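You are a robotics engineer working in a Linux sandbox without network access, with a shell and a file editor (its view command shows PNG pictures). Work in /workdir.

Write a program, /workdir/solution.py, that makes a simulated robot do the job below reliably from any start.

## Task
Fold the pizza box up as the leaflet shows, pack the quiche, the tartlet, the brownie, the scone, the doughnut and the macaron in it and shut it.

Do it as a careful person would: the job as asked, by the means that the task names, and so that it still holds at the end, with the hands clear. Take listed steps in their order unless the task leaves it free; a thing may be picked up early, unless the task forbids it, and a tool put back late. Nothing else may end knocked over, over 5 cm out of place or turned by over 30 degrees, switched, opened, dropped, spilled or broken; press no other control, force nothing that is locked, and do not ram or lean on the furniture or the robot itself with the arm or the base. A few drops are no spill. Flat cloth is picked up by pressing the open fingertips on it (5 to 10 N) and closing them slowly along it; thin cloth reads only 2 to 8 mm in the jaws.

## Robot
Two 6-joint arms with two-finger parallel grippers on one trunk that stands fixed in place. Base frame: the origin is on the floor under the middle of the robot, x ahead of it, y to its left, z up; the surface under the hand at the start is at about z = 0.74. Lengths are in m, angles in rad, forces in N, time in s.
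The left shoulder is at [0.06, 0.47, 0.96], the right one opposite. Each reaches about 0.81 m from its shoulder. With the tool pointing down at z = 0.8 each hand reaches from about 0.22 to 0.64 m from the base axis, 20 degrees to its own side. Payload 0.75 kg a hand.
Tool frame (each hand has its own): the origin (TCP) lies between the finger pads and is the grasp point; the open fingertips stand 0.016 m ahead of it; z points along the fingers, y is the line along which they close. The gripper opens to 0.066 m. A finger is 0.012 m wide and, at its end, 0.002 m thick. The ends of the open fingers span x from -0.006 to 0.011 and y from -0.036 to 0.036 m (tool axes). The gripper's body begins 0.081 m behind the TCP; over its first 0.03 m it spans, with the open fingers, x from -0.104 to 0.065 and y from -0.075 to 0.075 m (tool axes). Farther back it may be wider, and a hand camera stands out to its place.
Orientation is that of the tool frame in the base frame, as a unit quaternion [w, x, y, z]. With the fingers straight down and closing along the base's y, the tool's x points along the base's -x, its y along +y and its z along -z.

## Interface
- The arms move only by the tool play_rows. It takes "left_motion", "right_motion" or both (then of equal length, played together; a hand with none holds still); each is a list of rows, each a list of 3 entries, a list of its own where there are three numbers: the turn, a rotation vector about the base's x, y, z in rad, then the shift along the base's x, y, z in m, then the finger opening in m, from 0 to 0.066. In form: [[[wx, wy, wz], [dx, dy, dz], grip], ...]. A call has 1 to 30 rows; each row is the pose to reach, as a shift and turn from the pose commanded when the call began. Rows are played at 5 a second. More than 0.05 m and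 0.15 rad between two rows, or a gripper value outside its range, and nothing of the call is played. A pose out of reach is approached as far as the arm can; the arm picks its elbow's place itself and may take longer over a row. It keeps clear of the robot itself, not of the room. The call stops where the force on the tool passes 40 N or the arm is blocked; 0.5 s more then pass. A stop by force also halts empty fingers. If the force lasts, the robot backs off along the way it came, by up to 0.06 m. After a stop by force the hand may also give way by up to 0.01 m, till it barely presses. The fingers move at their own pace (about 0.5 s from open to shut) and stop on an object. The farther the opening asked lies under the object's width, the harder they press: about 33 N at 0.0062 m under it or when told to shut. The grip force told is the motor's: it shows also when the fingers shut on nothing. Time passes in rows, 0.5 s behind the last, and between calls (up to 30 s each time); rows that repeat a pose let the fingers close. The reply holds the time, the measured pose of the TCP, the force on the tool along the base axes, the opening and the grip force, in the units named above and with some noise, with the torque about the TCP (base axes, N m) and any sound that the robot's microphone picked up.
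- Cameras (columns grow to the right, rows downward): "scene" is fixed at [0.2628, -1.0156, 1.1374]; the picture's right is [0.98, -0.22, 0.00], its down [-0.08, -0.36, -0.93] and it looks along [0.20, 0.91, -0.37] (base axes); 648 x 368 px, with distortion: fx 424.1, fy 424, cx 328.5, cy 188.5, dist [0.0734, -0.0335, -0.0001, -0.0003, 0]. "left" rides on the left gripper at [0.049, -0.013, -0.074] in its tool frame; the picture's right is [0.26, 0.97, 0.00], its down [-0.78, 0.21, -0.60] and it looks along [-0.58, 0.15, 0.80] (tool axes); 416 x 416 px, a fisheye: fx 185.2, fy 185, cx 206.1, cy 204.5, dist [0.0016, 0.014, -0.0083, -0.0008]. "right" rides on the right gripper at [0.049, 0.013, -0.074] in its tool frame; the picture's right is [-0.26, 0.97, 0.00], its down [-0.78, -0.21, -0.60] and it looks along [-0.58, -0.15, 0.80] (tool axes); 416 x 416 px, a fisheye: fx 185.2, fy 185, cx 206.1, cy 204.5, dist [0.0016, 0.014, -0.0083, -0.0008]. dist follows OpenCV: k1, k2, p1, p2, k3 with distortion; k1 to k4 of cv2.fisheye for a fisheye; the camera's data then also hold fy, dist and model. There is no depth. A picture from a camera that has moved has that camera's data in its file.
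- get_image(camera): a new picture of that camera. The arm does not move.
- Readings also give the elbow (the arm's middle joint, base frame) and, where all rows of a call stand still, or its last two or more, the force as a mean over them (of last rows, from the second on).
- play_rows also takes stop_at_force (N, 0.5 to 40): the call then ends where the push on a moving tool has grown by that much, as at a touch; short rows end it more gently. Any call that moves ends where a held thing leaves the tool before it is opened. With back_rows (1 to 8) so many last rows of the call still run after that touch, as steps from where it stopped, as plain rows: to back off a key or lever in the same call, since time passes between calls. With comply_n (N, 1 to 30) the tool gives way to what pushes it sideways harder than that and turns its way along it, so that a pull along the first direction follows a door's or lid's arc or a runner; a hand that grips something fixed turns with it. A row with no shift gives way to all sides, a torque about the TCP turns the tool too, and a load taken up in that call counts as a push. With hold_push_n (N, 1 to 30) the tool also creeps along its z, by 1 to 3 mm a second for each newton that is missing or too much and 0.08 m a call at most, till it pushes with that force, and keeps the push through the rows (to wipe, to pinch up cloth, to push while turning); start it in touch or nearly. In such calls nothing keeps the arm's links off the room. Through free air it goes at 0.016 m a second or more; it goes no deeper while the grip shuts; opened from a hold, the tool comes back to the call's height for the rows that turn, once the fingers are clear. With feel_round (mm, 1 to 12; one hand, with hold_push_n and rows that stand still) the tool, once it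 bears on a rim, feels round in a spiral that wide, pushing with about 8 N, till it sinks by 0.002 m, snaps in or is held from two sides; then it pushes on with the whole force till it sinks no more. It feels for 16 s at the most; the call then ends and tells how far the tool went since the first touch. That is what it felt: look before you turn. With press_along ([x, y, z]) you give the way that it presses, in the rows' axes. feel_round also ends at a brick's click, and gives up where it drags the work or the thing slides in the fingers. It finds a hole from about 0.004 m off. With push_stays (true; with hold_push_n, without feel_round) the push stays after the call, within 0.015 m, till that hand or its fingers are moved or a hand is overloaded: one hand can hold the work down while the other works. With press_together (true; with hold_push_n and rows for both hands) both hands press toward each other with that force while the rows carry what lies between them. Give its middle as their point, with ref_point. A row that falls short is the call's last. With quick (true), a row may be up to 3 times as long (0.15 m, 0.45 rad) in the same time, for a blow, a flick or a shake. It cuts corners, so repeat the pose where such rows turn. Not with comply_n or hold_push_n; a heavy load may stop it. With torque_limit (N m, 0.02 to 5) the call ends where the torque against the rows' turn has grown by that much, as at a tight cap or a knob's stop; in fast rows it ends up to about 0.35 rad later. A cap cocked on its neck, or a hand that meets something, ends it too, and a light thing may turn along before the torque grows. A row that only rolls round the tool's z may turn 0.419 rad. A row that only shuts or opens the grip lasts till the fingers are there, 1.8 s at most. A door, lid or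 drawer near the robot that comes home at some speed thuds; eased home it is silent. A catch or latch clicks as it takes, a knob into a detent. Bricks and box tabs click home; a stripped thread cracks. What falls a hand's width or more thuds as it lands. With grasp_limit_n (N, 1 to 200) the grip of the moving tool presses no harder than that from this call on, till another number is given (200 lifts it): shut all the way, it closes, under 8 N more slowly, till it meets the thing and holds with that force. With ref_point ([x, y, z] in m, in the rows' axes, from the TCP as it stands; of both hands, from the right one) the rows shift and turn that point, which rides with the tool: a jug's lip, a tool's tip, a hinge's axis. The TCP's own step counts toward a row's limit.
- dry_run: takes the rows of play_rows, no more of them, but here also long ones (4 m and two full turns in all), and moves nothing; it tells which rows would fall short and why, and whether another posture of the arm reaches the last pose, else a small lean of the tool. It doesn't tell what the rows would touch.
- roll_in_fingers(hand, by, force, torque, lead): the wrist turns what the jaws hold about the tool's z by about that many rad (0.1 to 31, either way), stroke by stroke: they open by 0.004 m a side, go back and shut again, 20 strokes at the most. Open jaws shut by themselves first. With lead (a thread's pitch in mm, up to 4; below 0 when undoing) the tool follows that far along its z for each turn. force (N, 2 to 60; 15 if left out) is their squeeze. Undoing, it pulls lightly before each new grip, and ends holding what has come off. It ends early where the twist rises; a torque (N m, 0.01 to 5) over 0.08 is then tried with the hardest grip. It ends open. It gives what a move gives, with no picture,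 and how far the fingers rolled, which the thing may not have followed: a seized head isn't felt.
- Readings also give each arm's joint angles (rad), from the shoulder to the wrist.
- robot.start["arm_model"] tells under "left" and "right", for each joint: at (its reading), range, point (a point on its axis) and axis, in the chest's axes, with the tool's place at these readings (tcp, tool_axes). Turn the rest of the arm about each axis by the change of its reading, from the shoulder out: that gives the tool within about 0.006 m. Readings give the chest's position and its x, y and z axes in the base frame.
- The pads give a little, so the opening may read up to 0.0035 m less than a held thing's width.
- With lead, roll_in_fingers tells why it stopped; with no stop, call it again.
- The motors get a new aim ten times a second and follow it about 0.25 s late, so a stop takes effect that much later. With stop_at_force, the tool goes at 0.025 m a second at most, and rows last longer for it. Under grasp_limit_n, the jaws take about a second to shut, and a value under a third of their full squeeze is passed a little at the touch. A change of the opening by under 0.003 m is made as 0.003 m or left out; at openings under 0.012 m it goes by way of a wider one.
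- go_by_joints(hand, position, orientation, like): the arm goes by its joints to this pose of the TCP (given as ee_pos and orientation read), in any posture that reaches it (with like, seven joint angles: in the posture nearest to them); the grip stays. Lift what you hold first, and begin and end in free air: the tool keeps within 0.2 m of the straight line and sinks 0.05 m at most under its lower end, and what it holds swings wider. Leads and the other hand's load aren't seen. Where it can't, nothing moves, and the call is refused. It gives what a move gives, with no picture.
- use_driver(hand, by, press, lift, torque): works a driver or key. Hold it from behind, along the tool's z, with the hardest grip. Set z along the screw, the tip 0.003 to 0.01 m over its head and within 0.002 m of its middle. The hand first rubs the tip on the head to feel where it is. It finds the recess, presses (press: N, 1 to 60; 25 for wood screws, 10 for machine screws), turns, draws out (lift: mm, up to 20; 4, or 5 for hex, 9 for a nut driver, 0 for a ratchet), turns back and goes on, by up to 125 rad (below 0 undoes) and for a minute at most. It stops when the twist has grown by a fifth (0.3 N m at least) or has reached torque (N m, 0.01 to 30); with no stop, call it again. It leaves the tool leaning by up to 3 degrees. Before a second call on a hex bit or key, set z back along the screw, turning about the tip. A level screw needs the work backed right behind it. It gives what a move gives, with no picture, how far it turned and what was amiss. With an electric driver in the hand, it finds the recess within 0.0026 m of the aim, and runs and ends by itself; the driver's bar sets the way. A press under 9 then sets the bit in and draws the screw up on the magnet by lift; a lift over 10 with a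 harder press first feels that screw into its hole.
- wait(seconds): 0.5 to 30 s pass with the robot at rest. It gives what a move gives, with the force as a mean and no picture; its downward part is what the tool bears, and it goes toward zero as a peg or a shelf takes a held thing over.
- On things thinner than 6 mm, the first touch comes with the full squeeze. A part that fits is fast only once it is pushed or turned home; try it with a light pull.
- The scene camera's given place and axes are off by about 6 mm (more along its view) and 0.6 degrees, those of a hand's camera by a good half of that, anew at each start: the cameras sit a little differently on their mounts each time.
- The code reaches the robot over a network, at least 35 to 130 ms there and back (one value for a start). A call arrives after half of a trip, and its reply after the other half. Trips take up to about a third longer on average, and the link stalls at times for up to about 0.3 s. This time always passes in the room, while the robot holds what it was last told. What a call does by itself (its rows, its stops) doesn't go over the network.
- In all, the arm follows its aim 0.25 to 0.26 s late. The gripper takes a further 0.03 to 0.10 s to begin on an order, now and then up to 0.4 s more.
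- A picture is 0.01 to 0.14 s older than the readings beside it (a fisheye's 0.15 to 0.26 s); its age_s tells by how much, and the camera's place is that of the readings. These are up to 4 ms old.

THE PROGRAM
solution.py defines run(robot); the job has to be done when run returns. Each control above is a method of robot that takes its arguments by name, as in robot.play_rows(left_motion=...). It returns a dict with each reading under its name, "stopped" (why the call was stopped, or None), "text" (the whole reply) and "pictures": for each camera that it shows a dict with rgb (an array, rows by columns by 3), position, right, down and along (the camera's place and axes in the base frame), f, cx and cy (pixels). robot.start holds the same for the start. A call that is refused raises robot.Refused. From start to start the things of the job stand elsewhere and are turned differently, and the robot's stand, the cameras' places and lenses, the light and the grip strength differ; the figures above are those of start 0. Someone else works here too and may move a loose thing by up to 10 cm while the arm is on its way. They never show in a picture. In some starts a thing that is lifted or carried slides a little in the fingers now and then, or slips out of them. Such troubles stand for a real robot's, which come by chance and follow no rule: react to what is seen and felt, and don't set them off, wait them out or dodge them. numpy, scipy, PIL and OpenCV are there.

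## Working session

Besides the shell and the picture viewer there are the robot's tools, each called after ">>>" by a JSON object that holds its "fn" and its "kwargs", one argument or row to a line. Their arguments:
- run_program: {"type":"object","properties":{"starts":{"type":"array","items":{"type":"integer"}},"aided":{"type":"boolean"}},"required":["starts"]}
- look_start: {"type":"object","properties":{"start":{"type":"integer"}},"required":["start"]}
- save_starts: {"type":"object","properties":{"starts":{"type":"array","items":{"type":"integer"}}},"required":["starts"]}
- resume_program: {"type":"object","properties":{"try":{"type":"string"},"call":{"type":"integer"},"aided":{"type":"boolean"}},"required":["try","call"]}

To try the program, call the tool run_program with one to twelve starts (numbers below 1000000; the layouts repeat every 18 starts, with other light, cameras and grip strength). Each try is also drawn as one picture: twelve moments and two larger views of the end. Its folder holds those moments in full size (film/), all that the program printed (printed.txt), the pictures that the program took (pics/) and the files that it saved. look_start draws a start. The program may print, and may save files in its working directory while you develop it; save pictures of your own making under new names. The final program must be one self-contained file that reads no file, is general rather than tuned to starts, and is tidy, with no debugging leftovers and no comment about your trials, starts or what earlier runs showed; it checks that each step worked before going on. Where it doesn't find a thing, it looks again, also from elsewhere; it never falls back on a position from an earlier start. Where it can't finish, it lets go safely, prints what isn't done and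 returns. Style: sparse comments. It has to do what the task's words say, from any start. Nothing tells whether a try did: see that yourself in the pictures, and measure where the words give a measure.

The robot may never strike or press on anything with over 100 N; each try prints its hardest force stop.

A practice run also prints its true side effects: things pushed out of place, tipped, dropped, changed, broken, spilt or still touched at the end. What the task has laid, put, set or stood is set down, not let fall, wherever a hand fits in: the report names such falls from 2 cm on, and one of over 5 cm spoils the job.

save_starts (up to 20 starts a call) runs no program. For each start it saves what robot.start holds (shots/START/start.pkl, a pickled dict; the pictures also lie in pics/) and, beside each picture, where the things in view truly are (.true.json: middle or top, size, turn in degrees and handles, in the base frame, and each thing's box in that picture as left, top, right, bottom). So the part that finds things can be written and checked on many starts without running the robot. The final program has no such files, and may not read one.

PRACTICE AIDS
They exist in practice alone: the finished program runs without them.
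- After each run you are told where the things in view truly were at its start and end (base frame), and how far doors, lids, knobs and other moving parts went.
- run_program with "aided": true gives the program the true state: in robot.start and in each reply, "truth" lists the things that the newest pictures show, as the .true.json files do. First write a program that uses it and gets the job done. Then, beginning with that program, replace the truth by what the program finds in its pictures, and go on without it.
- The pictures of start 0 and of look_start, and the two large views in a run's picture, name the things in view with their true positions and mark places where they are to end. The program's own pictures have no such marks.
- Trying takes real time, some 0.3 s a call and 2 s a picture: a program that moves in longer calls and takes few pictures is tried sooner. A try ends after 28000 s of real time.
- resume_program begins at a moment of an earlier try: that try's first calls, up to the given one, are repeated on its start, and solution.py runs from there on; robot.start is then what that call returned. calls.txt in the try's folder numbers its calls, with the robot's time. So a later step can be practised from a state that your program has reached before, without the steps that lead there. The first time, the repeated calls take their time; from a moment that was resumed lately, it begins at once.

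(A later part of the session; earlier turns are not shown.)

```bash
cd /workdir; cat src/work.py; cat src/x2.py; cat src/x1.py; cat src/main.py; cat src/devlog.py
```

```text
PARKED = {h: frame(aim(-EZ, -EX), (0.28, -s * 0.33, 0.98)) for h, s in SIGN.items()}
PITCHES = np.arange(-0.6, 0.61, 0.15)
CORNER = 0.0049 * EX


def leaning(hand, point, tilt, spin=0.0):
    """Tool axes that lean away from the shoulder, with the jaws level and the camera underneath."""
    out = rz(spin) @ unit((point - SHOULDER[hand]) * [1, 1, 0])
    return aim(out * np.sin(tilt) - EZ * np.cos(tilt), -out)


def standing(R, point):
    """The tool pose that has the low edge of its fingertips at `point`."""
    return held(R, point, TIP - CORNER * np.clip(8 * R[2, 0], -1, 1))


class Worker(Body):
    """Looking, choosing postures, holding and shifting the box, and trying again."""

    def __init__(self, robot):
        super().__init__(robot)
        self.unsure, self.board, self.food, self.slack = {}, None, {}, 1.0

    def calibrate(self, view):
        if view.hand != 'scene':
            self.world.arrive(view.hand, view.q)
            arm = self.arm[view.hand]
            if min(arm.width, arm.grip) > 0.03 and arm.squeeze < 2:
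                self.world.see_fingers(view, arm.width)
        return view

    def study(self, view, spans=(0, 0.05, 0.13)):
        """Fit the box to a picture, also allowing that it has been moved; false if it isn't seen."""
        world = self.world
        self.calibrate(view)
        world.loosen()
        x, P = world.x, world.P
        best = 0.35, x, P, None
        tried = []  #dev
        for span in spans:
            world.x, world.P = x.copy(), P.copy()
            if span > 0.1:
                world.loosen(0.05, 0.2)
            score, settled = world.fit(view, self.unsure, span)
            tried.append((score, world.expected))  #dev
            score -= 1.5 * span + 0.01 * max(0, world.surprise(x, P) - 8)
            best = max(best, (score, world.x, world.P, settled), key=lambda k: k[0])
            if best[0] > 0.6:
                break
        _, world.x, world.P, settled = best
        doubts = world.doubtful(view) - {*self.unsure, *WALL} if settled is not None and view.hand != 'scene' else ()
        if doubts:
            before, score = (world.x, world.P), world.agreement(view)
            world.x, world.P = world.x.copy(), world.P.copy()
            was = world.angles  #dev
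            world.loosen(0.01, 0.02)
            if world.fit(view, {n: (world.angles[n], 0.3) for n in doubts})[0] < score + 0.05:
                world.x, world.P = before
            print('  doubts', {n: (round(np.degrees(was[n])), round(np.degrees(world.angles[n]))) for n in doubts})  #dev
        looked(self, view, tried, settled)  #dev
        self.unsure = {n: guess for n, guess in self.unsure.items() if n not in (settled or ())}
        return settled is not None

    def look(self, hand):
        """Check that the box is where the move was planned for."""
        before = self.world.get('box')
        if not self.study(self.picture(hand)):
            raise Trouble('the box is not seen')
        if np.abs((self.world.get('box') - before) * (1, 1, 0.12)).max() > 0.025:
            raise Trouble('the box has moved')

    def glance(self, hand, **guesses):
        """See what a move has done to the box."""
        self.world.loosen(0.01, 0.04)
        if not self.study(self.picture(hand)):
            self.survey()

    def expect(self, name, angle, spread=0.3):
        self.unsure[name] = angle, spread
        self.world.set_angle(name, angle, 0.01)

    def vantages(self, hands, point, distance=0.15, lean=0.5):
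        """Poses to look at a point from, the easiest first."""
        poses = [(h, held(leaning(h, point, tilt, spin), point, distance * EZ), abs(tilt - lean) + 0.3 * abs(spin))
                 for h, tilt, spin in product(hands, (0.2, 0.55, 0.9), (0, -0.8, 0.8))]
        rated = [(self.cost(h, [T], margin=0.04, tips=0) + bias, h, T) for h, T, bias in poses]
        return [(h, T) for cost, h, T in sorted(rated, key=lambda k: k[0]) if cost < 3]

    def survey(self):
        """Look at the box from one side after another, till it and the creases last worked on are known."""
        frames, seen = self.world.frames(), False
        name = next(iter(self.unsure), 'base')
        point = apply(frames[name], vec(*np.mean(PANELS[name][3], 0), 0))
        for hand in HANDS:
            self.clear(hand)
        for k, (hand, T) in enumerate(self.vantages(HANDS, point)[:4]):
            self.park(OTHER[hand])
            self.travel(hand, T, OPEN)
            seen |= self.study(self.picture(hand))
            if seen and (k or not self.unsure):
                break
        if not seen:
            for hand in HANDS:
                self.park(hand)
            self.discover([self.picture(c) for c in ('scene', 'right', 'left')])
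        self.unsure = {}

    def discover(self, views):
        """Find the box anywhere before the robot, and the board."""
        world = self.world
        world.forget(world.at['box'], (0.42, -0.18, 0), 0.1)
        world.forget(world.at['box'], world.locate(views, 0.24), (0.02, 0.02, 0.05))
        if sum(self.study(view, (0, 0.08)) for view in views) < 2:
            raise Trouble('the box is not found')
        self.board = find_board(world, views)
        self.obstruct()

    def obstruct(self, *leave):
        """List what the hands have to keep off, besides the box."""
        ring = np.array([(np.cos(a), np.sin(a)) for a in np.arange(8) * np.pi / 4])
        beyond_box = frame(ry(np.pi / 2), (0.6, -0.3, TABLE + 0.1)), np.array([(.1, -.25), (.1, .25), (-.1, .25), (-.1, -.25)])
        self.fixtures = [beyond_box, (self.board if self.food else raised(self.board, 0.026), BOARD)]
        self.fixtures += [(frame(p=p + k * PASTRIES[n][1] * EZ), ring * 0.027)
                          for n, (p, _) in self.food.items() if n not in leave for k in (0.3, 1)]

    def angle(self, *names):
        """The sum of these creases' angles, as seen."""
        if set(names) & set(self.unsure):
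            self.survey()
        return sum(self.world.angles[n] for n in names)

    def attempt(self, what, done, action, tries):
        self.slack = 1.0
        for k in range(tries + 1):
            try:
                if done():
                    return True
                if k < tries:
                    tell(self, f'== {what}')  #dev
                    action()
            except (Trouble, self.robot.Refused) as trouble:
                print(f'{what}: {trouble}')
                self.recover()
        return False

    def recover(self):
        for _ in range(2):
            try:
                return self.survey()
            except (Trouble, self.robot.Refused) as trouble:
                print(f'looking again: {trouble}')

    def clear(self, hand):
        """Let go and draw back, if the hand is down at the work."""
        arm = self.arm[hand]
        T = arm.pose
        if T[2, 3] < TABLE + 0.07 or self.room(hand, [T], arm.width) < 0.005:
            with suppress(Trouble):
                wider = arm.width + 0.015 * (arm.grip > 0 or arm.width > 0.001)
                self.play(hand, [raised(T, 0.004)] * 6, [arm.grip] * 3 + [wider] * 3)
            with suppress(Trouble):
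                self.play(hand, through([T, backed(T, 0.06), frame(p=(0, -0.02 * SIGN[hand], 0.03)) @ backed(T, 0.06)]))

    def park(self, hand):
        if np.linalg.norm(self.arm[hand].pose[:3, 3] - PARKED[hand][:3, 3]) > 0.04:
            self.travel(hand, PARKED[hand])

    def choose(self, options, path, bias, margin=0.004, **room):
        """The option (a hand, and more) whose path is easiest and clearest."""
        rated = []
        for option in sorted(options, key=lambda k: bias(*k)):
            if rated and bias(*option) > min(rated)[0]:
                break
            poses = path(*option)
            rated.append((self.cost(option[0], poses, margin=margin, **room) + bias(*option), len(rated), option, poses))
        cost, _, option, poses = min(rated)
        print('  chose', *[np.round(k, 2) if not isinstance(k, str) else k for k in option], f'cost {cost:.2f} strain {strain(option[0], poses):.2f}')  #dev
        if strain(option[0], poses) > 1.3:
            self.slack *= 0.5
            raise Trouble('out of reach')
        return option

    def bear_down(self, hand, T, force):
        self.play(hand, [T] * 4, loads=[wrench(T, -f * EZ) for f in np.linspace(2, force, 4)])
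        arm = self.arm[hand]
        higher = apply(arm.pose, TIP)[2] - apply(T, TIP)[2]
        if abs(higher) > 0.003: print(f'  touch {higher * 1e3:.0f}')  #dev
        if higher < -0.002:
            self.play(hand, [raised(T, max(higher, -0.008))] * 2, loads=wrench(T, -force * EZ))

    def lift_off(self, hand, height=0.08):
        T = self.arm[hand].goal
        self.play(hand, [raised(T, 0.002)] + line(T, raised(T, height)), free=True)

    def pin(self, hand, spots, busy):
        """Hold the box down with a fingertip, away from the poses `busy` of the other hand."""
        others = np.vstack([balls(OTHER[hand], T, OPEN) for T in busy])

        def path(hand, spot, tilt):
            point = apply(self.world.box, (*spot, 0.001))
            T = standing(leaning(hand, point, tilt), point)
            return [raised(T, 0.06), raised(T, 0.006), T]

        def bias(*k):
            return abs(k[2] - 0.3) + 30 * max(0, 0.04 - gap(balls(hand, path(*k)[2], 0), others))

        how = self.choose(product([hand], spots, np.arange(0, 0.81, 0.1)), path, bias, width=0)
        self.travel(hand, path(*how)[0], 0.0)
        self.look(hand)
        self.move(hand, path(*how)[1], exact=0.002)
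        self.bear_down(hand, path(*how)[2], 15)
        tell(self, 'pinned', hand)  #dev

    def board_edge(self, x, lane):
        """The board's least y within `lane` of x."""
        corners = apply(self.board, np.c_[BOARD, np.zeros(4)])
        rim = np.vstack([np.linspace(a, b, 20) for a, b in zip(corners, np.roll(corners, 1, 0))])
        return rim[np.abs(rim[:, 0] - x) < lane, 1].min(initial=1.0)

    def put(self, near, far, y, room, heading=0.0):
        """See that the box is between two x, at y but `room` short of the board, and turned to `heading` if it has a wall to turn it by."""
        for _ in range(3):
            x0, y0, yaw = self.world.get('box')
            walls = [n for n in ('side-', 'side+') if self.angle(n) > 1.15]
            x, turn = np.clip(x0, near + 0.005, far - 0.005), heading if walls else yaw
            y1 = min(y, self.board_edge(x, (0.115 if len(walls) == 2 else 0.16) + 0.1 * abs(turn)) - room - 0.04 * abs(turn))
            if (np.abs([x0 - x, y0 - y1 - 0.002, yaw - turn]) < self.slack * vec(0.012, 0.017, 0.1)).all():
                return
            stops = [(x0, min(y0, y1), yaw), (x, min(y0, y1), turn), (x, y1, turn)]
            boxes = [frame(rz(a), (x, y, TABLE + CARD / 2)) for x, y, a in stops]
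            self.park('left')
            self.pull(walls, boxes) if walls else self.drag(boxes)
            self.world.forget(self.world.at['box'], stops[-1], (0.02, 0.02, 0.1))
            tell(self, f'put at {np.round(stops[-1], 3)}', 'right')  #dev
            self.glance('right')

    def drag(self, boxes):
        """Slide the flat blank through these poses under a fingertip."""
        self.pin('right', [(np.clip(0.36 - boxes[0][0, 3], -0.02, 0.04), 0)], [PARKED['left']])
        hold = inv(self.world.box) @ self.arm['right'].goal
        poses = through([box @ hold for box in [self.world.box] + boxes], 0.012)
        self.play('right', poses, loads=[wrench(T, -12 * EZ) for T in poses])
        self.lift_off('right')

    def pull(self, walls, boxes):
        """Slide the box through these poses by one of its side walls."""
        def path(hand, wall, c, pitch):
            first, hold = [held(rx(pitch) @ aim(-EZ, c * EY), vec(u if wall == 'side+' else -u, 0, 0.028))
                           for u in (0.0965 + 0.04 * np.cos(self.world.angles[wall]), 0.0965)]
            return [raised(self.world.box @ first, 0.05)] + [box @ hold for box in [self.world.box] + boxes]

        how = self.choose(product(['right'], walls, (-1, 1), PITCHES), path, lambda *k: abs(k[3]), margin=-1)
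        self.travel('right', path(*how)[0], 0.04)
        self.look('right')
        poses = path(*how)[1:]
        self.play('right', [raised(path(*how)[0], -0.02), poses[0]], free=True)
        self.play('right', poses[:1] * 3, 0.0, grasp_limit_n=20)
        self.play('right', through(poses, 0.01, 0.04), free=True)
        self.play('right', poses[-1:] * 3 + line(poses[-1], raised(poses[-1], 0.07)), 0.04)


def job(robot):
    B = begin(robot, Job)
    f = Fold(B, 'side+', 'right', -1, 0.0, 0.06)
    for variant in range(4):
        B.travel('right', f.at(0.01, 0.035, 0, OPEN), OPEN)
        B.look('right')
        f.update()
        roll = f.catch(OPEN - f.length, 27)
        a, end, state = f.plan(2.5, f.inside())
        below = roll - state(f.start)[0]
        limit, grip = [(12, 0.047), (6, 0), (12, 0), (20, 0)][variant]
        print('variant', limit, grip)
        for t in (0, 0.02, 0.05, 0.1, 0.2, 0.3):
            r, x = state(f.start + t)
            f.bear(a, [(r + below, x)] * 2, 27, [grip] * 2, grasp_limit_n=limit)
            T = B.arm['right'].pose
            tips = [apply(inv(f.F) @ T, f.tip(k * B.arm['right'].width)) for k in (1, -1)]
            tell(B, f'  t{t} r{r + below:.3f} w{B.arm["right"].width * 1e3:.1f} in({tips[0][0] * 1e3:.1f},{tips[0][2] * 1e3:.1f}) out({tips[1][0] * 1e3:.1f},{tips[1][2] * 1e3:.1f}) s={truth(B.robot.log[-1][2]).get("pizza box left side", {}).get("now")}', 'right')
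            if B.arm['right'].width < 0.045:
                break
        f.release(0, False)


def job(robot):
    B = begin(robot, Job)
    B.begin()
    for f in (B.lift_top, partial(B.side, 'side-'), partial(B.side, 'side+')):
        try:
            tell(B, '== next')
            f()
        except Trouble as t:
            print(t)
            B.recover()


def job(robot):
    B = begin(robot, Job)
    print('LEFT', B.work()[:1])


import pickle as _pk, base64 as _b64, copy as _cp


class Logged:
    def __init__(self, robot):
        self.r, self.log, self.states, self.first = robot, [], {}, 0
        self.start, self.Refused = robot.start, robot.Refused
        self.log.append(('start', {}, robot.start, None))
        self.note, self.B = None, None

    def __getattr__(self, name):
        def call(**kw):
            if self.B is not None:
                self.states[self.count] = freeze(self.B)
            r = getattr(self.r, name)(**kw)
            self.log.append((name, kw, r, self.note))
            self.note = None
            return r
        return call

    @property
    def count(self):
        return self.first + len(self.log) - 1

    def save(self):
        if self.B is not None:
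            self.states[self.count] = freeze(self.B)
        _pk.dump(self.log, open('log.pkl', 'wb'))
        _pk.dump((self.first, self.states), open('states.pkl', 'wb'))


def freeze(B):
    d = {k: v for k, v in vars(B).items() if k not in ('robot', 'world', 'arm')}
    return _pk.dumps(dict(body=d, world={k: v for k, v in vars(B.world).items() if k != 'debug'},
                          arm={h: {k: v for k, v in vars(a).items() if k != 'world'} for h, a in B.arm.items()}))


def thaw(cls, robot, text):
    first, raw = _pk.loads(_b64.b64decode(text))
    s = _pk.loads(raw)
    B = cls.__new__(cls)
    s['body'].pop('packed', None)
    vars(B).update(s['body'])
    B.robot, B.world, B.arm = robot, World(), {}
    vars(B.world).update(s['world'])
    for h in HANDS:
        a = B.arm[h] = Arm.__new__(Arm)
        vars(a).update(s['arm'][h])
        a.world = B.world
        vars(a).setdefault('extra', np.zeros(6))
    robot.first = first
    vars(B).setdefault('fixtures', [])
    vars(B).setdefault('slack', 1.0)
    return B
```

```bash
cd /workdir; cat src/arm.py; cat src/model.py; cat src/dev.py; cat st.sh lg.sh sm.sh
```

```text
STIFFNESS = vec(108, 312, 212, 67, 138, 31)
FRICTION = vec(4.5, 11.7, 6.5, 2.8, 3, 4) * 1e-3
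SCATTER = vec(1.3, 1.3, 2.2, 3, 3.5, 3.5) * 1e-3
SLACK = vec(1.2, 1.2, 2, 3, 3, 3) * 1e-3
DECK = (0.175, 0.84)
OTHER = dict(zip(HANDS, HANDS[::-1]))


class Trouble(Exception):
    """A step went wrong and may be tried again."""


def sag(hand, q):
    T, on, axes = chain(hand, q)
    return (np.cross(T[:3, 3] - 0.1 * T[:3, 2] - on, EZ) * axes).sum(1) * vec(0, .044, .04, .09, .06, 0)


def held(R, point, local=TIP):
    """The tool pose with these axes that has the tool's point `local` at `point`."""
    return frame(R, point - R @ local)


def raised(T, height):
    return frame(T[:3, :3], T[:3, 3] + height * EZ)


def line(A, B, step=0.03, turn=0.1):
    n = int(max(np.linalg.norm(B[:3, 3] - A[:3, 3]) / step, np.linalg.norm(logr(B[:3, :3] @ A[:3, :3].T)) / turn)) + 1
    return [blend(A, B, k / n) for k in range(1, n + 1)]


def through(poses, step=0.03, turn=0.1):
    return [T for A, B in zip(poses, poses[1:]) for T in line(A, B, step, turn)]


def backed(T, distance):
    return T @ frame(p=(0, 0, -distance))


def wrench(T, force, at=TIP):
    return np.r_[force, np.cross(T[:3, :3] @ at, force)]


def strain(hand, poses):
    """How awkward the worst stretch of this path is; over 1 it can't be played."""
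    worst, q = 0, None
    for T in poses[:1] + through(poses, 0.06, 0.25):
        last, q = q, ik(hand, T, q)
        worst = max(worst, (stretch(hand, T) - 0.53) / 0.06, (0.4 - np.minimum(q - Q_LOW, Q_HIGH - q).min()) / 0.3,
                    (0.45 - q[4]) / 0.4, 0 if last is None else (np.abs(q - last).max() - 0.3) / 0.5)
    return worst


FINGER = np.array([(.003, .003, .008, .006), (.002, .006, -.007, .010), (0, .009, -.025, .015), (0, .012, -.048, .022)])
PALM = np.array([(.05, 0, -.08, .025), (-.045, 0, -.125, .025), (-.083, 0, -.115, .03), (0, 0, -.13, .036), (0, 0, -.17, .04),
                 (0, 0, -.21, .04), (.005, .02, -.095, .026), (.005, -.02, -.095, .026)])


def balls(hand, T, width):
    """Spheres that stand for the hand and forearm, from the fingertips back."""
    fingers = [(x, s * (width / 2 + y), z, r) for x, y, z, r in FINGER for s in (-1, 1)]
    tool = np.vstack([fingers, [(.005, s * max(.04, width / 2 + .021), -.092, .022) for s in (-1, 1)], PALM])
    on = chain(hand, ik(hand, T))[1]
    return np.vstack([np.c_[apply(T, tool[:, :3]), tool[:, 3]], np.c_[np.linspace(on[3], on[2], 6)[1:], np.full(5, .04)]])


def gap(a, b):
    return (np.linalg.norm(a[:, None, :3] - b[:, :3], axis=2) - a[:, None, 3] - b[:, 3]).min()


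def slab_gap(spheres, T, shape):
    """The least distance from spheres to a flat convex outline in the frame T."""
    p = apply(inv(T), spheres[:, :3])
    return (np.hypot(beyond(p, shape).clip(0), p[:, 2]) - spheres[:, 3]).min()


def whole_arm(hand, T, width):
    on = chain(hand, ik(hand, T))[1]
    return np.vstack([balls(hand, T, width), np.c_[np.linspace(on[2], on[0] - 0.1 * EZ, 9), np.full(9, .05)]])


class Arm:
    """Turns true tool poses into commands, allowing for sag, friction, play and the force to be put on."""

    def __init__(self, hand, world, reply):
        self.hand, self.world = hand, world
        self.way, self.grip, self.extra = np.zeros(6), OPEN, np.zeros(6)
        self.lag = np.c_[np.zeros(6), FRICTION]
        self.doubt = np.array([np.diag([0.004**2, (0.25 * f)**2]) for f in FRICTION])
        self.take(reply)
        self.relax()
        self.resync()

    def take(self, reply):
        self.read = tool_frame(reply, self.hand)
        self.q = joints(reply, self.hand)
        if stretch(self.hand, self.read) < 0.59 and abs(self.q[4]) > 0.3:
            self.q = ik(self.hand, self.read, self.q)
        self.width = reply[self.hand + '_grip_width']
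        self.squeeze = reply[self.hand + '_finger_force']
        self.force = np.array(reply.get(self.hand + '_mean force', reply[self.hand + '_wrist_force']))

    def relax(self):
        self.command = fk(self.hand, self.q + 0.9 * sag(self.hand, self.q))

    def resync(self):
        self.goal, self.wanted, self.load, self.extra = self.pose, self.q.copy(), np.zeros(6), np.zeros(6)
        self.doubt[:, 0, 0] += 0.006**2

    @property
    def pose(self):
        return self.world.tool(self.hand, self.q, self.way, self.read)

    def plan(self, poses, loads):
        """For each pose: the command, and what the joints should then read."""
        rows, way = [], self.way
        wanted = self.wanted if self.load.any() or self.extra.any() else self.q
        active = np.full(6, self.extra.any())
        for T, load in zip(poses, loads):
            q = ik(self.hand, T, wanted)
            step = q - self.world.error(self.hand, q, way) - wanted
            moves = (step * way > 0) & (active | (np.abs(step) > SLACK / 2)) | (np.abs(step) > SLACK * np.where(active, 0.5, 1.5))
            way, active = np.where(moves, np.sign(step), way), active | moves
            wanted = np.where(moves, q - self.world.error(self.hand, q, way), wanted)
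            push = jacobian(self.hand, q).T @ load / STIFFNESS
            aimed = wanted + sag(self.hand, wanted) + self.lag[:, 0] + self.lag[:, 1] * np.where(active, way, np.clip(2 * push / FRICTION, -0.7, 0.7)) + push + self.extra
            rows.append((fk(self.hand, aimed), way, wanted, T, load))
        return rows

    def learn(self, before):
        """After a move through free air: how far each joint rests behind its command."""
        behind = ik(self.hand, self.command, self.q) - self.q - sag(self.hand, self.q)
        self.doubt[:, 0, 0] += min(0.005 * np.linalg.norm(self.q - before), 0.004)**2
        for j in np.flatnonzero(np.abs(self.q - before) > 0.004):
            h = vec(1, self.way[j])
            spread = h @ self.doubt[j] @ h + SCATTER[j]**2
            gain = self.doubt[j] @ h / spread
            self.lag[j] += gain * np.clip(behind[j] - h @ self.lag[j], -3 * spread**0.5, 3 * spread**0.5)
            self.doubt[j] -= np.outer(gain, h @ self.doubt[j])


class Body:
    def __init__(self, robot):
        self.robot, self.world = robot, World()
        self.arm = {h: Arm(h, self.world, robot.start) for h in HANDS}
        self.sounds, self.fixtures = [], []

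    def take(self, reply):
        for arm in self.arm.values():
            arm.take(reply)
        self.sounds += [str(v) for k, v in reply.items() if 'sound' in k or 'hear' in k]

    def play(self, hand, poses, grips=None, loads=None, free=False, firm=0.0, carrying=False, **options):
        """Move a hand through true poses, with an opening and a push for each or for all."""
        arm, other, n = self.arm[hand], self.arm[OTHER[hand]], len(poses)
        grips = np.broadcast_to(arm.grip if grips is None else grips, n).clip(0, OPEN)
        arm.extra = np.clip(arm.extra + firm * (arm.wanted - arm.q), -0.08, 0.08) if firm else np.zeros(6)
        todo = list(zip(arm.plan(poses, np.broadcast_to(0.0 if loads is None else loads, (n, 6))), grips))
        while todo:
            rows, kept, before = [], other.command, arm.q
            for row, grip in todo:
                rows += [((C, *row[1:]), grip) for C in line(rows[-1][0][0] if rows else arm.command, row[0], 0.048, 0.145)]
            part, todo = rows[:30], rows[30:]
            (_, arm.way, arm.wanted, arm.goal, arm.load), arm.grip = part[-1]
            stop = self.send(hand, [(row[0], grip) for row, grip in part], **options)
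            gave = re.search(r'row (\d+).*left the tool', stop)
            if gave and not carrying:
                todo = rows[min(int(gave[1]), len(part)) - 1:]
                if other.load.any() or other.extra.any():
                    self.send(other.hand, [(C, other.grip) for C in line(other.command, kept, 0.048, 0.145)])
            elif stop:
                for arm in self.arm.values():
                    arm.resync()
                raise Trouble(stop)
        if free:
            arm.learn(before)

    def send(self, hand, rows, **options):
        """Play commanded poses and openings; tells why they were cut short. A stop relaxes both arms."""
        A = self.arm[hand].command
        motion = [[logr(C[:3, :3] @ A[:3, :3].T).tolist(), (C[:3, 3] - A[:3, 3]).tolist(), float(grip)] for C, grip in rows]
        reply = self.robot.play_rows(**{hand + '_motion': motion}, **options)
        self.take(reply)
        self.arm[hand].command = rows[-1][0]
        if reply['stopped']:
            print('  stop', hand, reply['stopped'][8:60])  #dev
            for arm in self.arm.values():
                arm.relax()
        return reply['stopped'] or ''.join(str(v) for k, v in reply.items() if 'out of reach' in k)

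    def move(self, hand, T, grip=None, step=0.03, exact=None, **options):
        """A straight move through free air; with `exact`, the fingertips end within about that of their place."""
        arm = self.arm[hand]
        poses = line(arm.goal, T, step)
        if exact and len(poses) > 1:
            poses.insert(-1, blend(poses[-2], T, 0.75))
        self.play(hand, poses, grip, free=True, **options)
        for _ in range(2 if exact else 0):
            if self.miss(hand) > exact:
                self.play(hand, [T], free=True)

    def miss(self, hand):
        arm = self.arm[hand]
        tips = [TIP + s * arm.width / 2 * EY for s in (-1, 1)]
        return np.linalg.norm(apply(arm.pose, tips) - apply(arm.goal, tips), axis=1).max()

    def room(self, hand, poses, width=OPEN, skip=(), tips=0, frames=None):
        """The least gap to anything, leaving out the panels `skip` and the first `tips` spheres of each finger."""
        spheres = np.vstack([balls(hand, T, w)[2 * tips:] for T, w in zip(poses, np.broadcast_to(width, len(poses)))])
        other, frames = self.arm[OTHER[hand]], frames or self.world.frames()
        x, z, r = spheres[:, 0], spheres[:, 2], spheres[:, 3]
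        gaps = [slab_gap(spheres, frames[n], PANELS[n][3]) for n in NAMES if n not in skip]
        gaps += [(z - r).min() - TABLE, (np.hypot((x - DECK[0]).clip(0), (z - DECK[1]).clip(0)) - r).min()]
        gaps += [gap(spheres, balls(other.hand, other.pose, other.width)) - 0.01]
        return min(gaps + [slab_gap(spheres, T, shape) for T, shape in self.fixtures])

    def cost(self, hand, poses, width=OPEN, margin=0.012, tips=3, **options):
        awkward = strain(hand, poses)
        if awkward > 3:
            return 10 + awkward
        return awkward + 3 * max(0, awkward - 0.9) + max(0, margin - self.room(hand, poses, width, tips=tips, **options)) * 100

    def travel(self, hand, T, grip=None, **options):
        """To T by the safest of a few ways: out of the present place, across by the joints, and in."""
        arm = self.arm[hand]
        width = max(arm.width, grip or 0)

        def ways(X):
            return [[X]] + [[X, raised(X, h)] for h in (0.03, 0.07, 0.12, 0.2)] + \
                   [[X, backed(X, d), raised(backed(X, d), h)] for d in (0.04, 0.09) for h in (0, 0.06, 0.14)]

        def rated(X, w):
            least = min(0.015, self.room(hand, [X], w, tips=1) - 0.002)
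            return [(max(0, strain(hand, P) - max(0.9, strain(hand, [X]))) * 10 + len(through(P)) * 0.01 +
                     max(0, least - self.room(hand, [X] + through(P, 0.015), w, tips=1)) * 300, P) for P in ways(X)]

        def across(A, B):
            return [fk(hand, q) for q in np.linspace(ik(hand, A, arm.q), ik(hand, B), 14)]

        pairs = sorted(((a + b, out, back) for a, out in rated(arm.goal, arm.width) for b, back in rated(T, width)), key=lambda k: k[0])
        best = (np.inf,)
        for base, out, back in pairs:
            if base < best[0]:
                total = base + max(0, 0.03 - self.room(hand, across(out[-1], back[-1]), width)) * 60
                best = min(best, (total, out, back), key=lambda k: k[0])
        _, out, back = best
        if best[0] > 1.2: print('travel cost', hand, round(best[0], 2), len(out), len(back))  #dev
        if len(out) > 1:
            self.play(hand, through(out), free=True)
        try:
            self.jump(hand, back[-1])
        except self.robot.Refused:
            print('refused')  #dev
            self.play(hand, across(out[-1], back[-1]), free=True)
        if len(back) > 2:
            self.move(hand, back[1], grip)
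        self.move(hand, T, grip, **options)

    def jump(self, hand, T):
        """Go by the joints, which also makes the commanded pose known again."""
        arm = self.arm[hand]
        q = ik(hand, T) - self.world.error(hand, ik(hand, T), 0)
        q = q + sag(hand, q)
        C, before = fk(hand, q), arm.q
        x, y, z, w = Rot.from_matrix(C[:3, :3]).as_quat()
        self.take(self.robot.go_by_joints(hand=hand, position=C[:3, 3].tolist(), orientation=[w, x, y, z],
                                          like=np.insert(q, 2, 0).tolist()))
        arm.way = np.where(np.abs(arm.q - before) > 0.01, np.sign(arm.q - before), arm.way)
        arm.command, arm.goal, arm.wanted, arm.load, arm.extra = C, arm.pose, arm.q, np.zeros(6), np.zeros(6)
        arm.learn(before)

    def picture(self, camera):
        return self.view(self.robot.get_image(camera=camera)['pictures'][camera], camera)

    def view(self, cam, camera):
        spheres = np.vstack([whole_arm(h, a.pose, a.width) for h, a in self.arm.items() if h != camera])
        if camera == 'scene':
            return View(cam, camera).mask(camera_frame(cam), spheres)
        arm, mount = self.arm[camera], self.world.mount(camera)
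        return View(cam, camera, arm.q, arm.way, arm.read).mask(arm.pose @ mount, spheres, mount, arm.width)


# The box's own frame: x toward its left side, y toward its front, z up from the middle of the card.
TABLE, CARD = 0.74, 0.003


def make_panels():
    def mirrored(points):
        return points + [(-x, y) for x, y in points[::-1]]

    panels = {'base': (None, (0, 0), (1, 0), mirrored([(.0965, -.1015), (.0965, .1015)]))}
    for name, parent, at, way, half in [
            ('front', 'base', .1015, 1, [(.098, .1015), (.098, .1515)]),
            ('top', 'front', .1515, 1, [(.094, .1515), (.094, .1585)]),
            ('inner', 'top', .1585, 1, [(.0935, .1585), (.091, .2058)]),
            ('back', 'base', -.1015, -1, [(.097, -.1515), (.097, -.1015)]),
            ('lid', 'back', -.1515, -1, [(.092, -.345), (.092, -.1515)]),
            ('flap', 'lid', -.345, -1, [(.075, -.3866), (.0874, -.345)])]:
        panels[name] = (parent, (0, at), (0, way), mirrored(half))
    for s, tag in ((1, '+'), (-1, '-')):
        for name, parent, at, way, shape in [
                ('side', 'base', (.0965, 0), (1, 0), [(.0965, -.098), (.1461, -.098), (.1461, .098), (.0965, .098)]),
                ('front ear', 'side' + tag, (.12, .098), (0, 1),
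                 [(.0998, .098), (.1461, .098), (.1461, .1325), (.1349, .1575), (.0998, .1575)]),
                ('back ear', 'side' + tag, (.12, -.098), (0, -1),
                 [(.0995, -.1551), (.1344, -.1551), (.1443, -.1351), (.1443, -.098), (.0995, -.098)]),
                ('wing', 'lid', (.092, -.25), (1, 0),
                 [(.092, -.3384), (.1338, -.3217), (.1338, -.2024), (.1162, -.172), (.1, -.1587), (.092, -.155)])]:
            panels[name + tag] = (parent, (s * at[0], at[1]), (s * way[0], way[1]), [(s * x, y) for x, y in shape[::s]])
    return panels


PANELS = make_panels()
NAMES = list(PANELS)
HINGES = NAMES[1:]
EARS = ('back ear-', 'back ear+', 'front ear+', 'front ear-')
WALL = ('front', 'top', 'inner')
LID = ('back', 'lid', 'flap')
CUT, HOLE, FOLD = range(3)


def lineage(name):
    return [] if name == 'base' else lineage(PANELS[name][0]) + [name]


def make_marks():
    """Points along every edge and crease: panel, kind, hinge, place, outward direction."""
    marks = []

    def add(name, kind, hinge, a, b):
        a, b = vec(*a, 0), vec(*b, 0)
        n = max(1, int(np.linalg.norm(b - a) / 0.005))
        for t in (np.arange(n) + 0.5) / n:
            marks.append((NAMES.index(name), kind, hinge, a + t * (b - a), np.cross(unit(b - a), EZ)))

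    for name, (_, _, _, shape) in PANELS.items():
        near = [n for n in HINGES if n == name or PANELS[n][0] == name]
        for a, b in zip(shape, shape[1:] + shape[:1]):
            on = [n for n in near if all(abs(np.dot(np.subtract(p, PANELS[n][1]), PANELS[n][2])) < 1e-4 for p in (a, b))]
            if on:
                add(name, FOLD, NAMES.index(on[0]), a, b)
            elif name == 'inner' and a[1] == b[1]:
                for x0, x1, y in ((.091, .073, .2058), (.068, .038, .2087), (.033, -.033, .2058),
                                  (-.038, -.068, .2087), (-.073, -.091, .2058)):
                    add(name, CUT, 0, (x0, y), (x1, y))
            else:
                add(name, CUT, 0, a, b)
    for x0, x1 in ((.035, .0715), (-.0715, -.035)):
        slot = [(x0, .092), (x0, .0973), (x1, .0973), (x1, .092)]
        for a, b in zip(slot, slot[1:] + slot[:1]):
            add('base', HOLE, 0, a, b)
    return [np.array(column) for column in zip(*marks)]


MARK_PANEL, MARK_KIND, MARK_HINGE, MARK_AT, MARK_OUT = make_marks()
MOVED_BY = np.array([[h in lineage(n) for h in HINGES] for n in NAMES])


def panel_frames(box, angles):
    """For each panel, the transform from its place in the flat blank to its place in the room."""
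    frames = {'base': box}
    for name in HINGES:
        parent, at, way, _ = PANELS[name]
        R = rotv(np.cross(vec(*way, 0), EZ) * angles[name])
        frames[name] = frames[parent] @ frame(R, vec(*at, 0) - R @ vec(*at, 0))
    return frames


def first_hit(frames, eye, directions, skip=None):
    """Distance along each ray to the nearest panel."""
    best = np.full(len(directions), np.inf)
    for k, name in enumerate(NAMES):
        R = frames[name][:3, :3]
        o, d = (eye - frames[name][:3, 3]) @ R, directions @ R
        t = -o[2] / np.where(np.abs(d[:, 2]) < 1e-9, 1e-9, d[:, 2])
        inside = (t > 0) & (beyond(o[:2] + d[:, :2] * t[:, None], PANELS[name][3]) < 0)
        if skip is not None:
            inside &= skip != k
        best[inside] = np.minimum(best, t)[inside]
    return best


def beyond(points, shape):
    """How far points lie outside a convex outline."""
    shape = np.array(shape)
    out = (np.roll(shape, -1, 0) - shape) @ [[0, -1], [1, 0]]
    out = out / np.linalg.norm(out, axis=1)[:, None]
    return (points[:, :2] @ out.T - (shape * out).sum(1)).max(1)


TRUE = {'side+': 'left side', 'side-': 'right side', 'front ear+': 'left front ear', 'front ear-': 'right front ear',
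        'back ear+': 'left back ear', 'back ear-': 'right back ear', 'wing+': 'left lid wing', 'wing-': 'right lid wing',
        'front': 'front wall', 'top': 'wall top', 'inner': 'inner wall', 'back': 'back wall', 'lid': 'lid', 'flap': 'lid flap'}
SHORT = {k: k.replace('front ear', 'fe').replace('back ear', 'be').replace('side', 's').replace('wing', 'w') for k in TRUE}
SEEN, LOG = {}, []
import builtins as _bi


def print(*a):
    LOG.append(re.sub(r'np.float\d+\(([^)]*)\)', r'\1', ' '.join(map(str, a))))


def truth(reply):
    return {t['name']: t for t in reply.get('truth', [])}


def tell(B, label, hand=None, least=1.5):
    reply = B.robot.log[-1][2]
    t = truth(reply)
    s = f'{B.robot.count} {label}:'
    for k, n in TRUE.items():
        a = t.get('pizza box ' + n)
        if a and abs(a['now'] - SEEN.get(k, 0)) > least:
            s += f" {SHORT[k]}={a['now']:.0f}"
            SEEN[k] = a['now']
    if 'pizza box' in t:
        b = t['pizza box']
        p = vec(*np.multiply(b['centre'], 1e3), wrap(np.radians(b['yaw'] - 180)) * 57.3, b['tilt'])
        if np.abs(p - SEEN.get('box', 0)).max() > 2.5:
            s += " box(%.0f,%.0f,%.0f,%.0f,t%.0f)" % tuple(p)
            SEEN['box'] = p
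    for h in ([hand] if isinstance(hand, str) else hand or []):
        a = B.arm[h]
        p = (apply(a.pose, TIP) - apply(a.goal, TIP)) @ B.world.box[:3, :3] * 1e3
        s += f" {h[0]}({p[0]:.0f},{p[1]:.0f},{p[2]:.0f}) w{a.width*1e3:.0f} g{a.squeeze:.0f} F({a.force[0]:.0f},{a.force[1]:.0f},{a.force[2]:.0f})"
    s += ''.join(f' <{k}: {v}>' for k, v in reply.items() if 'hear' in k)
    print(s)


def looked(B, view, tried, settled):
    t, W = truth(B.robot.log[-1][2]), B.world
    s = f'look {view.hand[0]} ' + ' '.join(f'{a:.2f}/{n}' for a, n in tried) + (' LOST' if settled is None else '')
    if 'pizza box' in t:
        b = t['pizza box']
        s += ' e(%.0f,%.0f,%.0f)' % tuple((W.get('box') - [*b['centre'][:2], wrap(np.radians(b['yaw'] - 180))]) * [1e3, 1e3, 57.3])
    else:
        s += ' at(%.0f,%.0f,%.0f)' % tuple(W.get('box') * [1e3, 1e3, 57.3])
    for k, n in TRUE.items():
        a, est = t.get('pizza box ' + n), np.degrees(W.angles[k])
        if k in B.unsure or a and abs(a['now'] - est) > 5:
            s += f' [{SHORT[k]}~{est:.0f}' + (f' lead {W.leads.get(k, -1):.0f}' if k in B.unsure else '') + (' !' if a and abs(a['now'] - est) > 5 else '') + ']'
    tell(B, s)


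def begin(robot, cls):
    B = thaw(cls, robot, RESUME) if RESUME else cls(robot)
    robot.B = B
    return B


def run(robot):
    import traceback, time
    np.set_printoptions(precision=4, suppress=True, linewidth=170)
    robot = Logged(robot)
    t0 = time.process_time()
    try:
        job(robot)
    except Exception:
        print(traceback.format_exc())
    finally:
        robot.save()
        open('log.txt', 'w').write('\n'.join(LOG) + '\n')
        _bi.print(f'{robot.count} calls, cpu {time.process_time() - t0:.0f}', *[k for k in LOG if not k[0].isdigit() and not k.startswith('  chose')][-4:], sep='\n')


def spotted(B, name, found):
    t = truth(B.robot.log[-1][2]).get(name)
    s = f'{B.robot.count} see {name} {found[0]:.2f} ({found[1][0]*1e3:.0f},{found[1][1]*1e3:.0f},{found[1][2]*1e3:.0f})'
    if t:
        s += ' e(%.0f,%.0f) z%.0f tilt%.0f' % (*((found[1] - t['centre'])[:2] * 1e3), t['centre'][2] * 1e3, t['tilt'])
        if name == 'brownie':
            s += ' turn e%.0f' % (np.degrees(wrap(4 * (found[2] - np.radians(t['yaw'])))) / 4)
    print(s)
#!/bin/bash
W=${W:-150} ./lg.sh $1 $2 $3 | grep -v "catch\|chose right\|look r" | sed -E 's/ F\([-0-9,]*\)//g; s/ w[0-9]+ g[0-2]$//; s/step \(w[0-9]+\)//' | grep -v '^[0-9]* : l([-0-9,]*)$' | head -${N:-60}
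#!/bin/bash
# lg.sh RUN[_start] [from] [to]
f=$(ls -d runs/$1* | head -1)/log.txt
grep -v "^[0-9]* look . [0-9./]* e([-0-9,]*):$" $f | awk -v a=${2:-0} -v b=${3:-99999} '{ if ($1 ~ /^[0-9]+$/) c=$1; if (c>=a && c<=b) print }' | cut -c1-${W:-150}
#!/bin/bash
# summary of steps
for d in runs/$1*; do echo "## $d"; awk '/ == /{n=$0; sub(/^[0-9]+ == ([a-z]+ing the )?/,"",n); sub(/:.*/,"",n); if(n!=l){if(l!="")printf "%s x%d @%d; ",l,c,f; l=n;c=0;f=$1} c++} END{printf "%s x%d @%d\n",l,c,f}' $d/log.txt; grep -v '^[0-9 ]' $d/log.txt | grep -v '^travel\|^refused' | cut -c1-110 | sort | uniq -c | head -${2:-12}; grep -c '^  stop' $d/log.txt; done
```

```bash
cd /workdir; diff src/fold_v1.py src/fold.py; cat src/base.py | head -120
```

```text
83,85c83,95
<     def catch(self, a, w, press):
<         """Find the roll at which the outer fingertip skims the table, and shut on the card's edge."""
<         job, arm, roll, wide = self.job, self.arm, -0.045, min(OPEN, w + 0.005)
---
>     def skim(self, a):
>         """Run the outer fingertip along the table till it nudges the card, which sets the edge against its pad."""
>         def at(a, up=0.0):
>             return self.at(a, 0.007 + up, -0.13, OPEN)
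> 
>         self.job.move(self.hand, at(a - 0.008, 0.007), OPEN, exact=0.0015)
>         poses = [at(a + k) for k in (-0.008, -0.008, -0.005, -0.002, 0.001, 0.004, 0.004)]
>         self.job.play(self.hand, poses, loads=[wrench(T, -3 * EZ, self.tip(-OPEN)) for T in poses])
>         self.F = self.F @ frame(p=(min(0, a - self.inside()), 0, 0))
> 
>     def catch(self, a, press):
>         """Shut on the edge of a panel that lies flat; tells the roll at which the outer fingertip got it."""
>         job, arm, roll = self.job, self.arm, -0.045
87,90c97,101
<             job.move(self.hand, self.at(a, 0.009, roll, wide), wide, exact=0.0015)
<             self.bear(a, [(roll, wide)] * 3, [1, 4, 6])
<             self.bear(a, [(roll, x) for x in (wide, wide, w + 0.002, w, w)], press, [wide] + [0] * 4, grasp_limit_n=6)
<             tell(job, f'catch {roll:.3f} floor {self.floor * 1e3:.1f} (w{w * 1e3:.0f}) a{self.inside() * 1e3:.0f}', self.hand)  #dev
---
>             self.skim(a)
>             tell(job, f'skim a{self.inside() * 1e3:.0f}', self.hand)  #dev
>             self.bear(a, [(k, OPEN) for k in (roll - 0.04, roll, roll)], [1, 4, 8])
>             self.bear(a, [(roll, OPEN - k) for k in (0, 0, 0.001, 0.002, 0.003)], press, [OPEN] + [0] * 4, grasp_limit_n=6)
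>             tell(job, f'catch {roll:.3f} floor {self.floor * 1e3:.1f} a{self.inside() * 1e3:.0f}', self.hand)  #dev
94,95c105
<             self.bear(a, [(roll, x) for x in np.linspace(arm.width + 0.003, wide, 3)], [6, 3, 0])
<             job.move(self.hand, self.at(a, 0.03, roll, wide))
---
>             self.release(0, False)
108,109c118,119
<             below = self.catch(a, w, press) - state(last)[0]
<             a, end, state = self.plan(want, np.clip(self.inside(), 0.002, a))
---
>             below = self.catch(OPEN - self.length, press) - state(last)[0]
>             a, end, state = self.plan(want, np.clip(self.inside(), 0.002, 0.02))
185c195
<         d = min((edge[1] - 0.002) / np.cos(lean), np.interp(front, [0.1, 0.5, 1.2], [0.025, 0.019, 0.036]))
---
>         d = min((edge[1] - 0.002) / np.cos(lean), np.interp(front, [0.1, 0.5], [0.025, 0.019]))
187c197
<         push = outward(a) * np.interp(front, [0, 0.26, 1.2], [0, 1.5, 3]) + along(a) * np.interp(front, [0, 0.15, 0.3], [3, 2, 0])
---
>         push = outward(a) * np.interp(front, [0, 0.26, 1.2], [0, 1.5, 2.5]) + along(a) * np.interp(front, [0, 0.15, 0.3], [3, 2, 0])
191,192c201,202
<         i = inner + 0.2
<         return jaws(on_inner(1.58, t, i, 0.011), np.interp(t, [top, 1.2], [lean, 0.3]), -outward(1.58 + t + i) * min(10, 3 + 12 * t))
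---
>         i = max(inner + 0.2, 0.6 * t)
>         return jaws(on_inner(1.55, t, i, 0.028), np.interp(t, [top, 1.2], [lean, 0.3]), -outward(1.55 + t + i) * (3 + 2 * t))
import re
from contextlib import suppress
from functools import partial
from itertools import dropwhile, product

import numpy as np
import cv2
from scipy.spatial.transform import Rotation as Rot

HANDS = ('left', 'right')
SIGN = {'left': -1.0, 'right': 1.0}
SHOULDER = {'left': np.array([0.06, 0.47, 0.96]), 'right': np.array([0.06, -0.47, 0.96])}
UPPER, BEND, FORE, HAND = 0.3059, np.arctan2(0.06, 0.3), 0.3, 0.1997
Q_LOW = np.array([-3.05, -1.81, 0.04, -3.05, -1.83, -3.05])
Q_HIGH = np.array([3.05, 1.22, 3.10, 3.05, 2.19, 3.05])
EX, EY, EZ = np.eye(3)


def vec(*a):
    return np.array(a, float)


def unit(v):
    v = np.asarray(v, float)
    return v / np.linalg.norm(v)


def rotv(w):
    return Rot.from_rotvec(w).as_matrix()


def logr(R):
    return Rot.from_matrix(R).as_rotvec()


def rx(a):
    c, s = np.cos(a), np.sin(a)
    return np.array([[1, 0, 0], [0, c, -s], [0, s, c]])


def ry(a):
    c, s = np.cos(a), np.sin(a)
    return np.array([[c, 0, s], [0, 1, 0], [-s, 0, c]])


def rz(a):
    c, s = np.cos(a), np.sin(a)
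    return np.array([[c, -s, 0], [s, c, 0], [0, 0, 1]])


def frame(R=np.eye(3), p=(0, 0, 0)):
    T = np.eye(4)
    T[:3, :3], T[:3, 3] = R, p
    return T


def inv(T):
    return frame(T[:3, :3].T, -T[:3, :3].T @ T[:3, 3])


def apply(T, P):
    return np.asarray(P, float) @ T[:3, :3].T + T[:3, 3]


def wrap(a):
    return (a + np.pi) % (2 * np.pi) - np.pi


def blend(A, B, t):
    return frame(rotv(t * logr(B[:3, :3] @ A[:3, :3].T)) @ A[:3, :3], A[:3, 3] + t * (B[:3, 3] - A[:3, 3]))


def chain(hand, q):
    """Tool pose, and a point on and the direction of each joint's axis."""
    s = SIGN[hand]
    R0 = rz(s * q[0])
    p0 = SHOULDER[hand]
    p2 = p0 + R0 @ ry(q[1] + BEND) @ EZ * UPPER
    R2 = R0 @ ry(q[1] + q[2] - np.pi / 2)
    p4 = p2 + R2[:, 0] * FORE
    R3 = R2 @ rx(s * q[3])
    R4 = R3 @ ry(q[4])
    T = frame(R4 @ rx(s * q[5]) @ ry(np.pi / 2), p4 + R4[:, 0] * HAND)
    axes = np.array([s * EZ, R0[:, 1], R0[:, 1], s * R2[:, 0], R3[:, 1], s * R4[:, 0]])
    return T, np.array([p0, p0, p2, p4, p4, p4]), axes


def fk(hand, q):
    return chain(hand, q)[0]


def jacobian(hand, q, point=None):
    T, P, A = chain(hand, q)
    return np.vstack([np.cross(A, (T[:3, 3] if point is None else point) - P).T, A.T])


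def stretch(hand, T):
    return np.linalg.norm(T[:3, 3] - HAND * T[:3, 2] - SHOULDER[hand])


def ik(hand, T, near=None):
    s = SIGN[hand]
    w = T[:3, 3] - HAND * T[:3, 2] - SHOULDER[hand]
    d = min(np.linalg.norm(w), UPPER + FORE - 1e-4)
    yaw = np.arctan2(w[1], w[0])
    lean = np.arctan2(np.hypot(w[0], w[1]), w[2])
    q1 = lean - np.arccos((UPPER**2 + d * d - FORE**2) / (2 * UPPER * d)) - BEND
    q2 = np.pi - np.arccos((UPPER**2 + FORE**2 - d * d) / (2 * UPPER * FORE)) + BEND
    M = (rz(yaw) @ ry(q1 + q2 - np.pi / 2)).T @ T[:3, :3] @ ry(-np.pi / 2)
    a, b, c = np.arctan2(M[1, 0], -M[2, 0]), np.arccos(np.clip(M[0, 0], -1, 1)), np.arctan2(M[0, 1], M[0, 2])
    if near is not None and abs(s * a - near[3]) > abs(s * wrap(a + np.pi) - near[3]):
        a, b, c = wrap(a + np.pi), -b, wrap(c + np.pi)
    q = np.array([s * yaw, q1, q2, s * a, b, s * c])
    if near is not None:
        q[5] = near[5] + wrap(q[5] - near[5])
    return q


def rays(cam, uv):
    """Unit rays of pixels, in the camera's axes."""
```

```bash
cd /workdir; W=170 ./lg.sh 080 | head -60; W=170 ./lg.sh 077_start2 374 400
```

```text
travel cost right 2.7 1 1
67 look r 0.88/78 e(2,2,-0): top=3 box(400,-226,741,-1,t0)
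70 skim a16: box(397,-227,742,-1,t0) r(4,-3,0) w66 g1 F(7,3,2)
72 catch -0.045 floor -0.1 a16: r(1,-3,0) w64 g4 F(4,2,18)
variant 12 0.047
73   t0 r-0.045 w64.3 in(-14.5,2.3) out(49.8,-0.1) s=0.1: r(1,-4,1) w64 g11 F(-4,-3,25)
74   t0.02 r-0.030 w64.1 in(-15.8,2.4) out(48.2,-0.2) s=0.2: r(-1,-5,-0) w64 g11 F(0,-1,30)
75   t0.05 r-0.007 w64.0 in(-15.7,1.3) out(48.3,0.8) s=2.9: s+=3 r(-1,-3,-1) w64 g11 F(3,3,18)
76   t0.1 r0.031 w63.8 in(-15.6,1.3) out(48.1,3.3) s=5.8: s+=6 r(-1,-3,-0) w64 g10 F(4,1,19)
77   t0.2 r0.107 w63.6 in(-15.4,1.2) out(47.8,7.8) s=11.3: s+=11 r(-0,-3,-0) w64 g11 F(3,2,18)
78   t0.3 r0.183 w48.2 in(-14.7,1.2) out(32.8,9.2) s=0.1: s+=0 r(-7,-2,-2) w48 g0 F(-2,-1,21)
89 skim a13: r(7,-4,0) w66 g0 F(5,2,1)
91 catch -0.045 floor -0.1 a13: r(3,-3,0) w63 g6 F(3,1,20)
variant 6 0
92   t0 r-0.045 w62.3 in(-11.7,2.4) out(50.6,-0.3) s=0.1: r(1,-4,1) w62 g5 F(-6,-6,28)
93   t0.02 r-0.029 w62.2 in(-12.1,1.3) out(50.1,-0.8) s=0.9: r(1,-4,-1) w62 g4 F(2,0,20)
94   t0.05 r-0.006 w62.2 in(-12.7,1.3) out(49.5,0.5) s=2.5: s+=2 r(0,-3,-0) w62 g4 F(2,-1,21)
95   t0.1 r0.034 w62.0 in(-12.8,1.7) out(49.2,3.4) s=5.3: s+=5 r(0,-3,0) w62 g4 F(3,1,21)
96   t0.2 r0.113 w48.2 in(-12.1,1.4) out(35.9,6.1) s=0.6: s+=1 box(400,-227,741,-1,t0) r(-6,-3,-1) w48 g2 F(-5,-2,24)
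97   t0.3 r0.192 w37.2 in(-10.0,1.4) out(26.7,7.6) s=0.6: r(-9,-2,-3) w37 g2 F(-7,-2,24)
104 look r 0.88/82 e(2,3,-1): box(407,-224,741,-1,t0)
108 skim a15: r(5,-4,-1) w66 g0 F(7,3,0)
110 catch -0.045 floor -0.8 a14: r(2,-3,-0) w64 g7 F(4,3,18)
variant 12 0
111   t0 r-0.045 w63.3 in(-13.6,1.7) out(49.7,-1.1) s=0.0: r(0,-3,1) w63 g11 F(-3,-2,25)
112   t0.02 r-0.030 w63.1 in(-14.0,0.7) out(49.0,-1.5) s=1.0: r(-0,-3,-1) w63 g10 F(2,1,18)
113   t0.05 r-0.006 w63.1 in(-14.1,0.8) out(49.0,-0.1) s=2.5: s+=2 r(-0,-3,-0) w63 g10 F(0,0,20)
114   t0.1 r0.033 w63.1 in(-14.2,0.8) out(48.9,2.4) s=5.5: s+=6 r(-0,-3,-0) w63 g10 F(3,2,18)
115   t0.2 r0.110 w62.7 in(-13.8,0.8) out(48.6,7.3) s=11.2: s+=11 r(0,-3,-0) w63 g11 F(2,1,18)
116   t0.3 r0.188 w34.2 in(-8.3,0.6) out(25.4,6.3) s=0.1: s+=0 box(411,-222,741,-2,t0) r(-8,-2,-3) w34 g1 F(-6,-3,21)
travel cost right 1.28 2 2
122 look r 0.86/86 e(1,3,-1): box(419,-219,742,-2,t0)
126 skim a16: r(3,-4,-0) w66 g0 F(6,3,-0)
128 catch -0.045 floor -1.1 a16: r(1,-3,-0) w64 g6 F(4,3,16)
variant 20 0
129   t0 r-0.045 w63.1 in(-14.0,1.2) out(49.0,-1.5) s=0.0: r(1,-2,1) w63 g16 F(-4,-3,23)
130   t0.02 r-0.030 w47.6 in(-6.6,0.3) out(41.0,-1.0) s=2.4: s+=2 box(411,-221,742,-1,t0) r(0,-3,-1) w48 g12 F(4,2,16)
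131   t0.05 r-0.007 w46.9 in(-6.2,0.2) out(40.7,-0.1) s=3.4: r(0,-3,-0) w47 g18 F(4,2,16)
132   t0.1 r0.031 w46.9 in(-6.2,0.2) out(40.7,1.6) s=5.6: s+=6 r(0,-3,-0) w47 g18 F(5,1,16)
133   t0.2 r0.107 w46.9 in(-6.1,0.3) out(40.5,5.3) s=9.8: s+=10 r(1,-4,-1) w47 g18 F(5,3,16)
134   t0.3 r0.183 w46.8 in(-6.1,0.4) out(39.9,8.7) s=13.8: s+=14 r(1,-4,-2) w47 g18 F(8,4,14)
374 == locking the front wall:
  chose right side- -1 0.0 cost 0.00 strain 0.00
383 put at [ 0.391 -0.21   0.   ]: box(386,-209,741,0,t0) r(-1,1,0) w40 g0 F(0,-0,-1)
  chose right 1 0.0 -0.02 cost 0.47 strain 0.43
391 catch -0.045 floor -0.8 (w61) a2: r(-1,2,-3) w57 g7 F(3,5,14)
392 bend 21 r0.28 (w57) a2: top=11 inner=10 r(-1,-0,0) w56 g10 F(2,3,20)
393 bend 52 r0.82 (w56) a-2: inner=39 box(387,-212,742,1,t0) r(-1,1,1) w47 g6 F(3,4,22)
394 bend 54 r0.86 (w56) a-2: top=8 inner=44 box(385,-215,742,1,t0) r(-3,0,-5) w45 g12 F(3,4,20)
  stop right in row 3 (right hand): the held thing left the tool;
398 look r 0.91/154 e(3,-2,-0) [top~7 lead 0] [inner~13 lead 2 !]: top=3 inner=18
  wall (231, 1.0, 8.0, 10.0) (169, -2.0, 39.0, 32.0)
```

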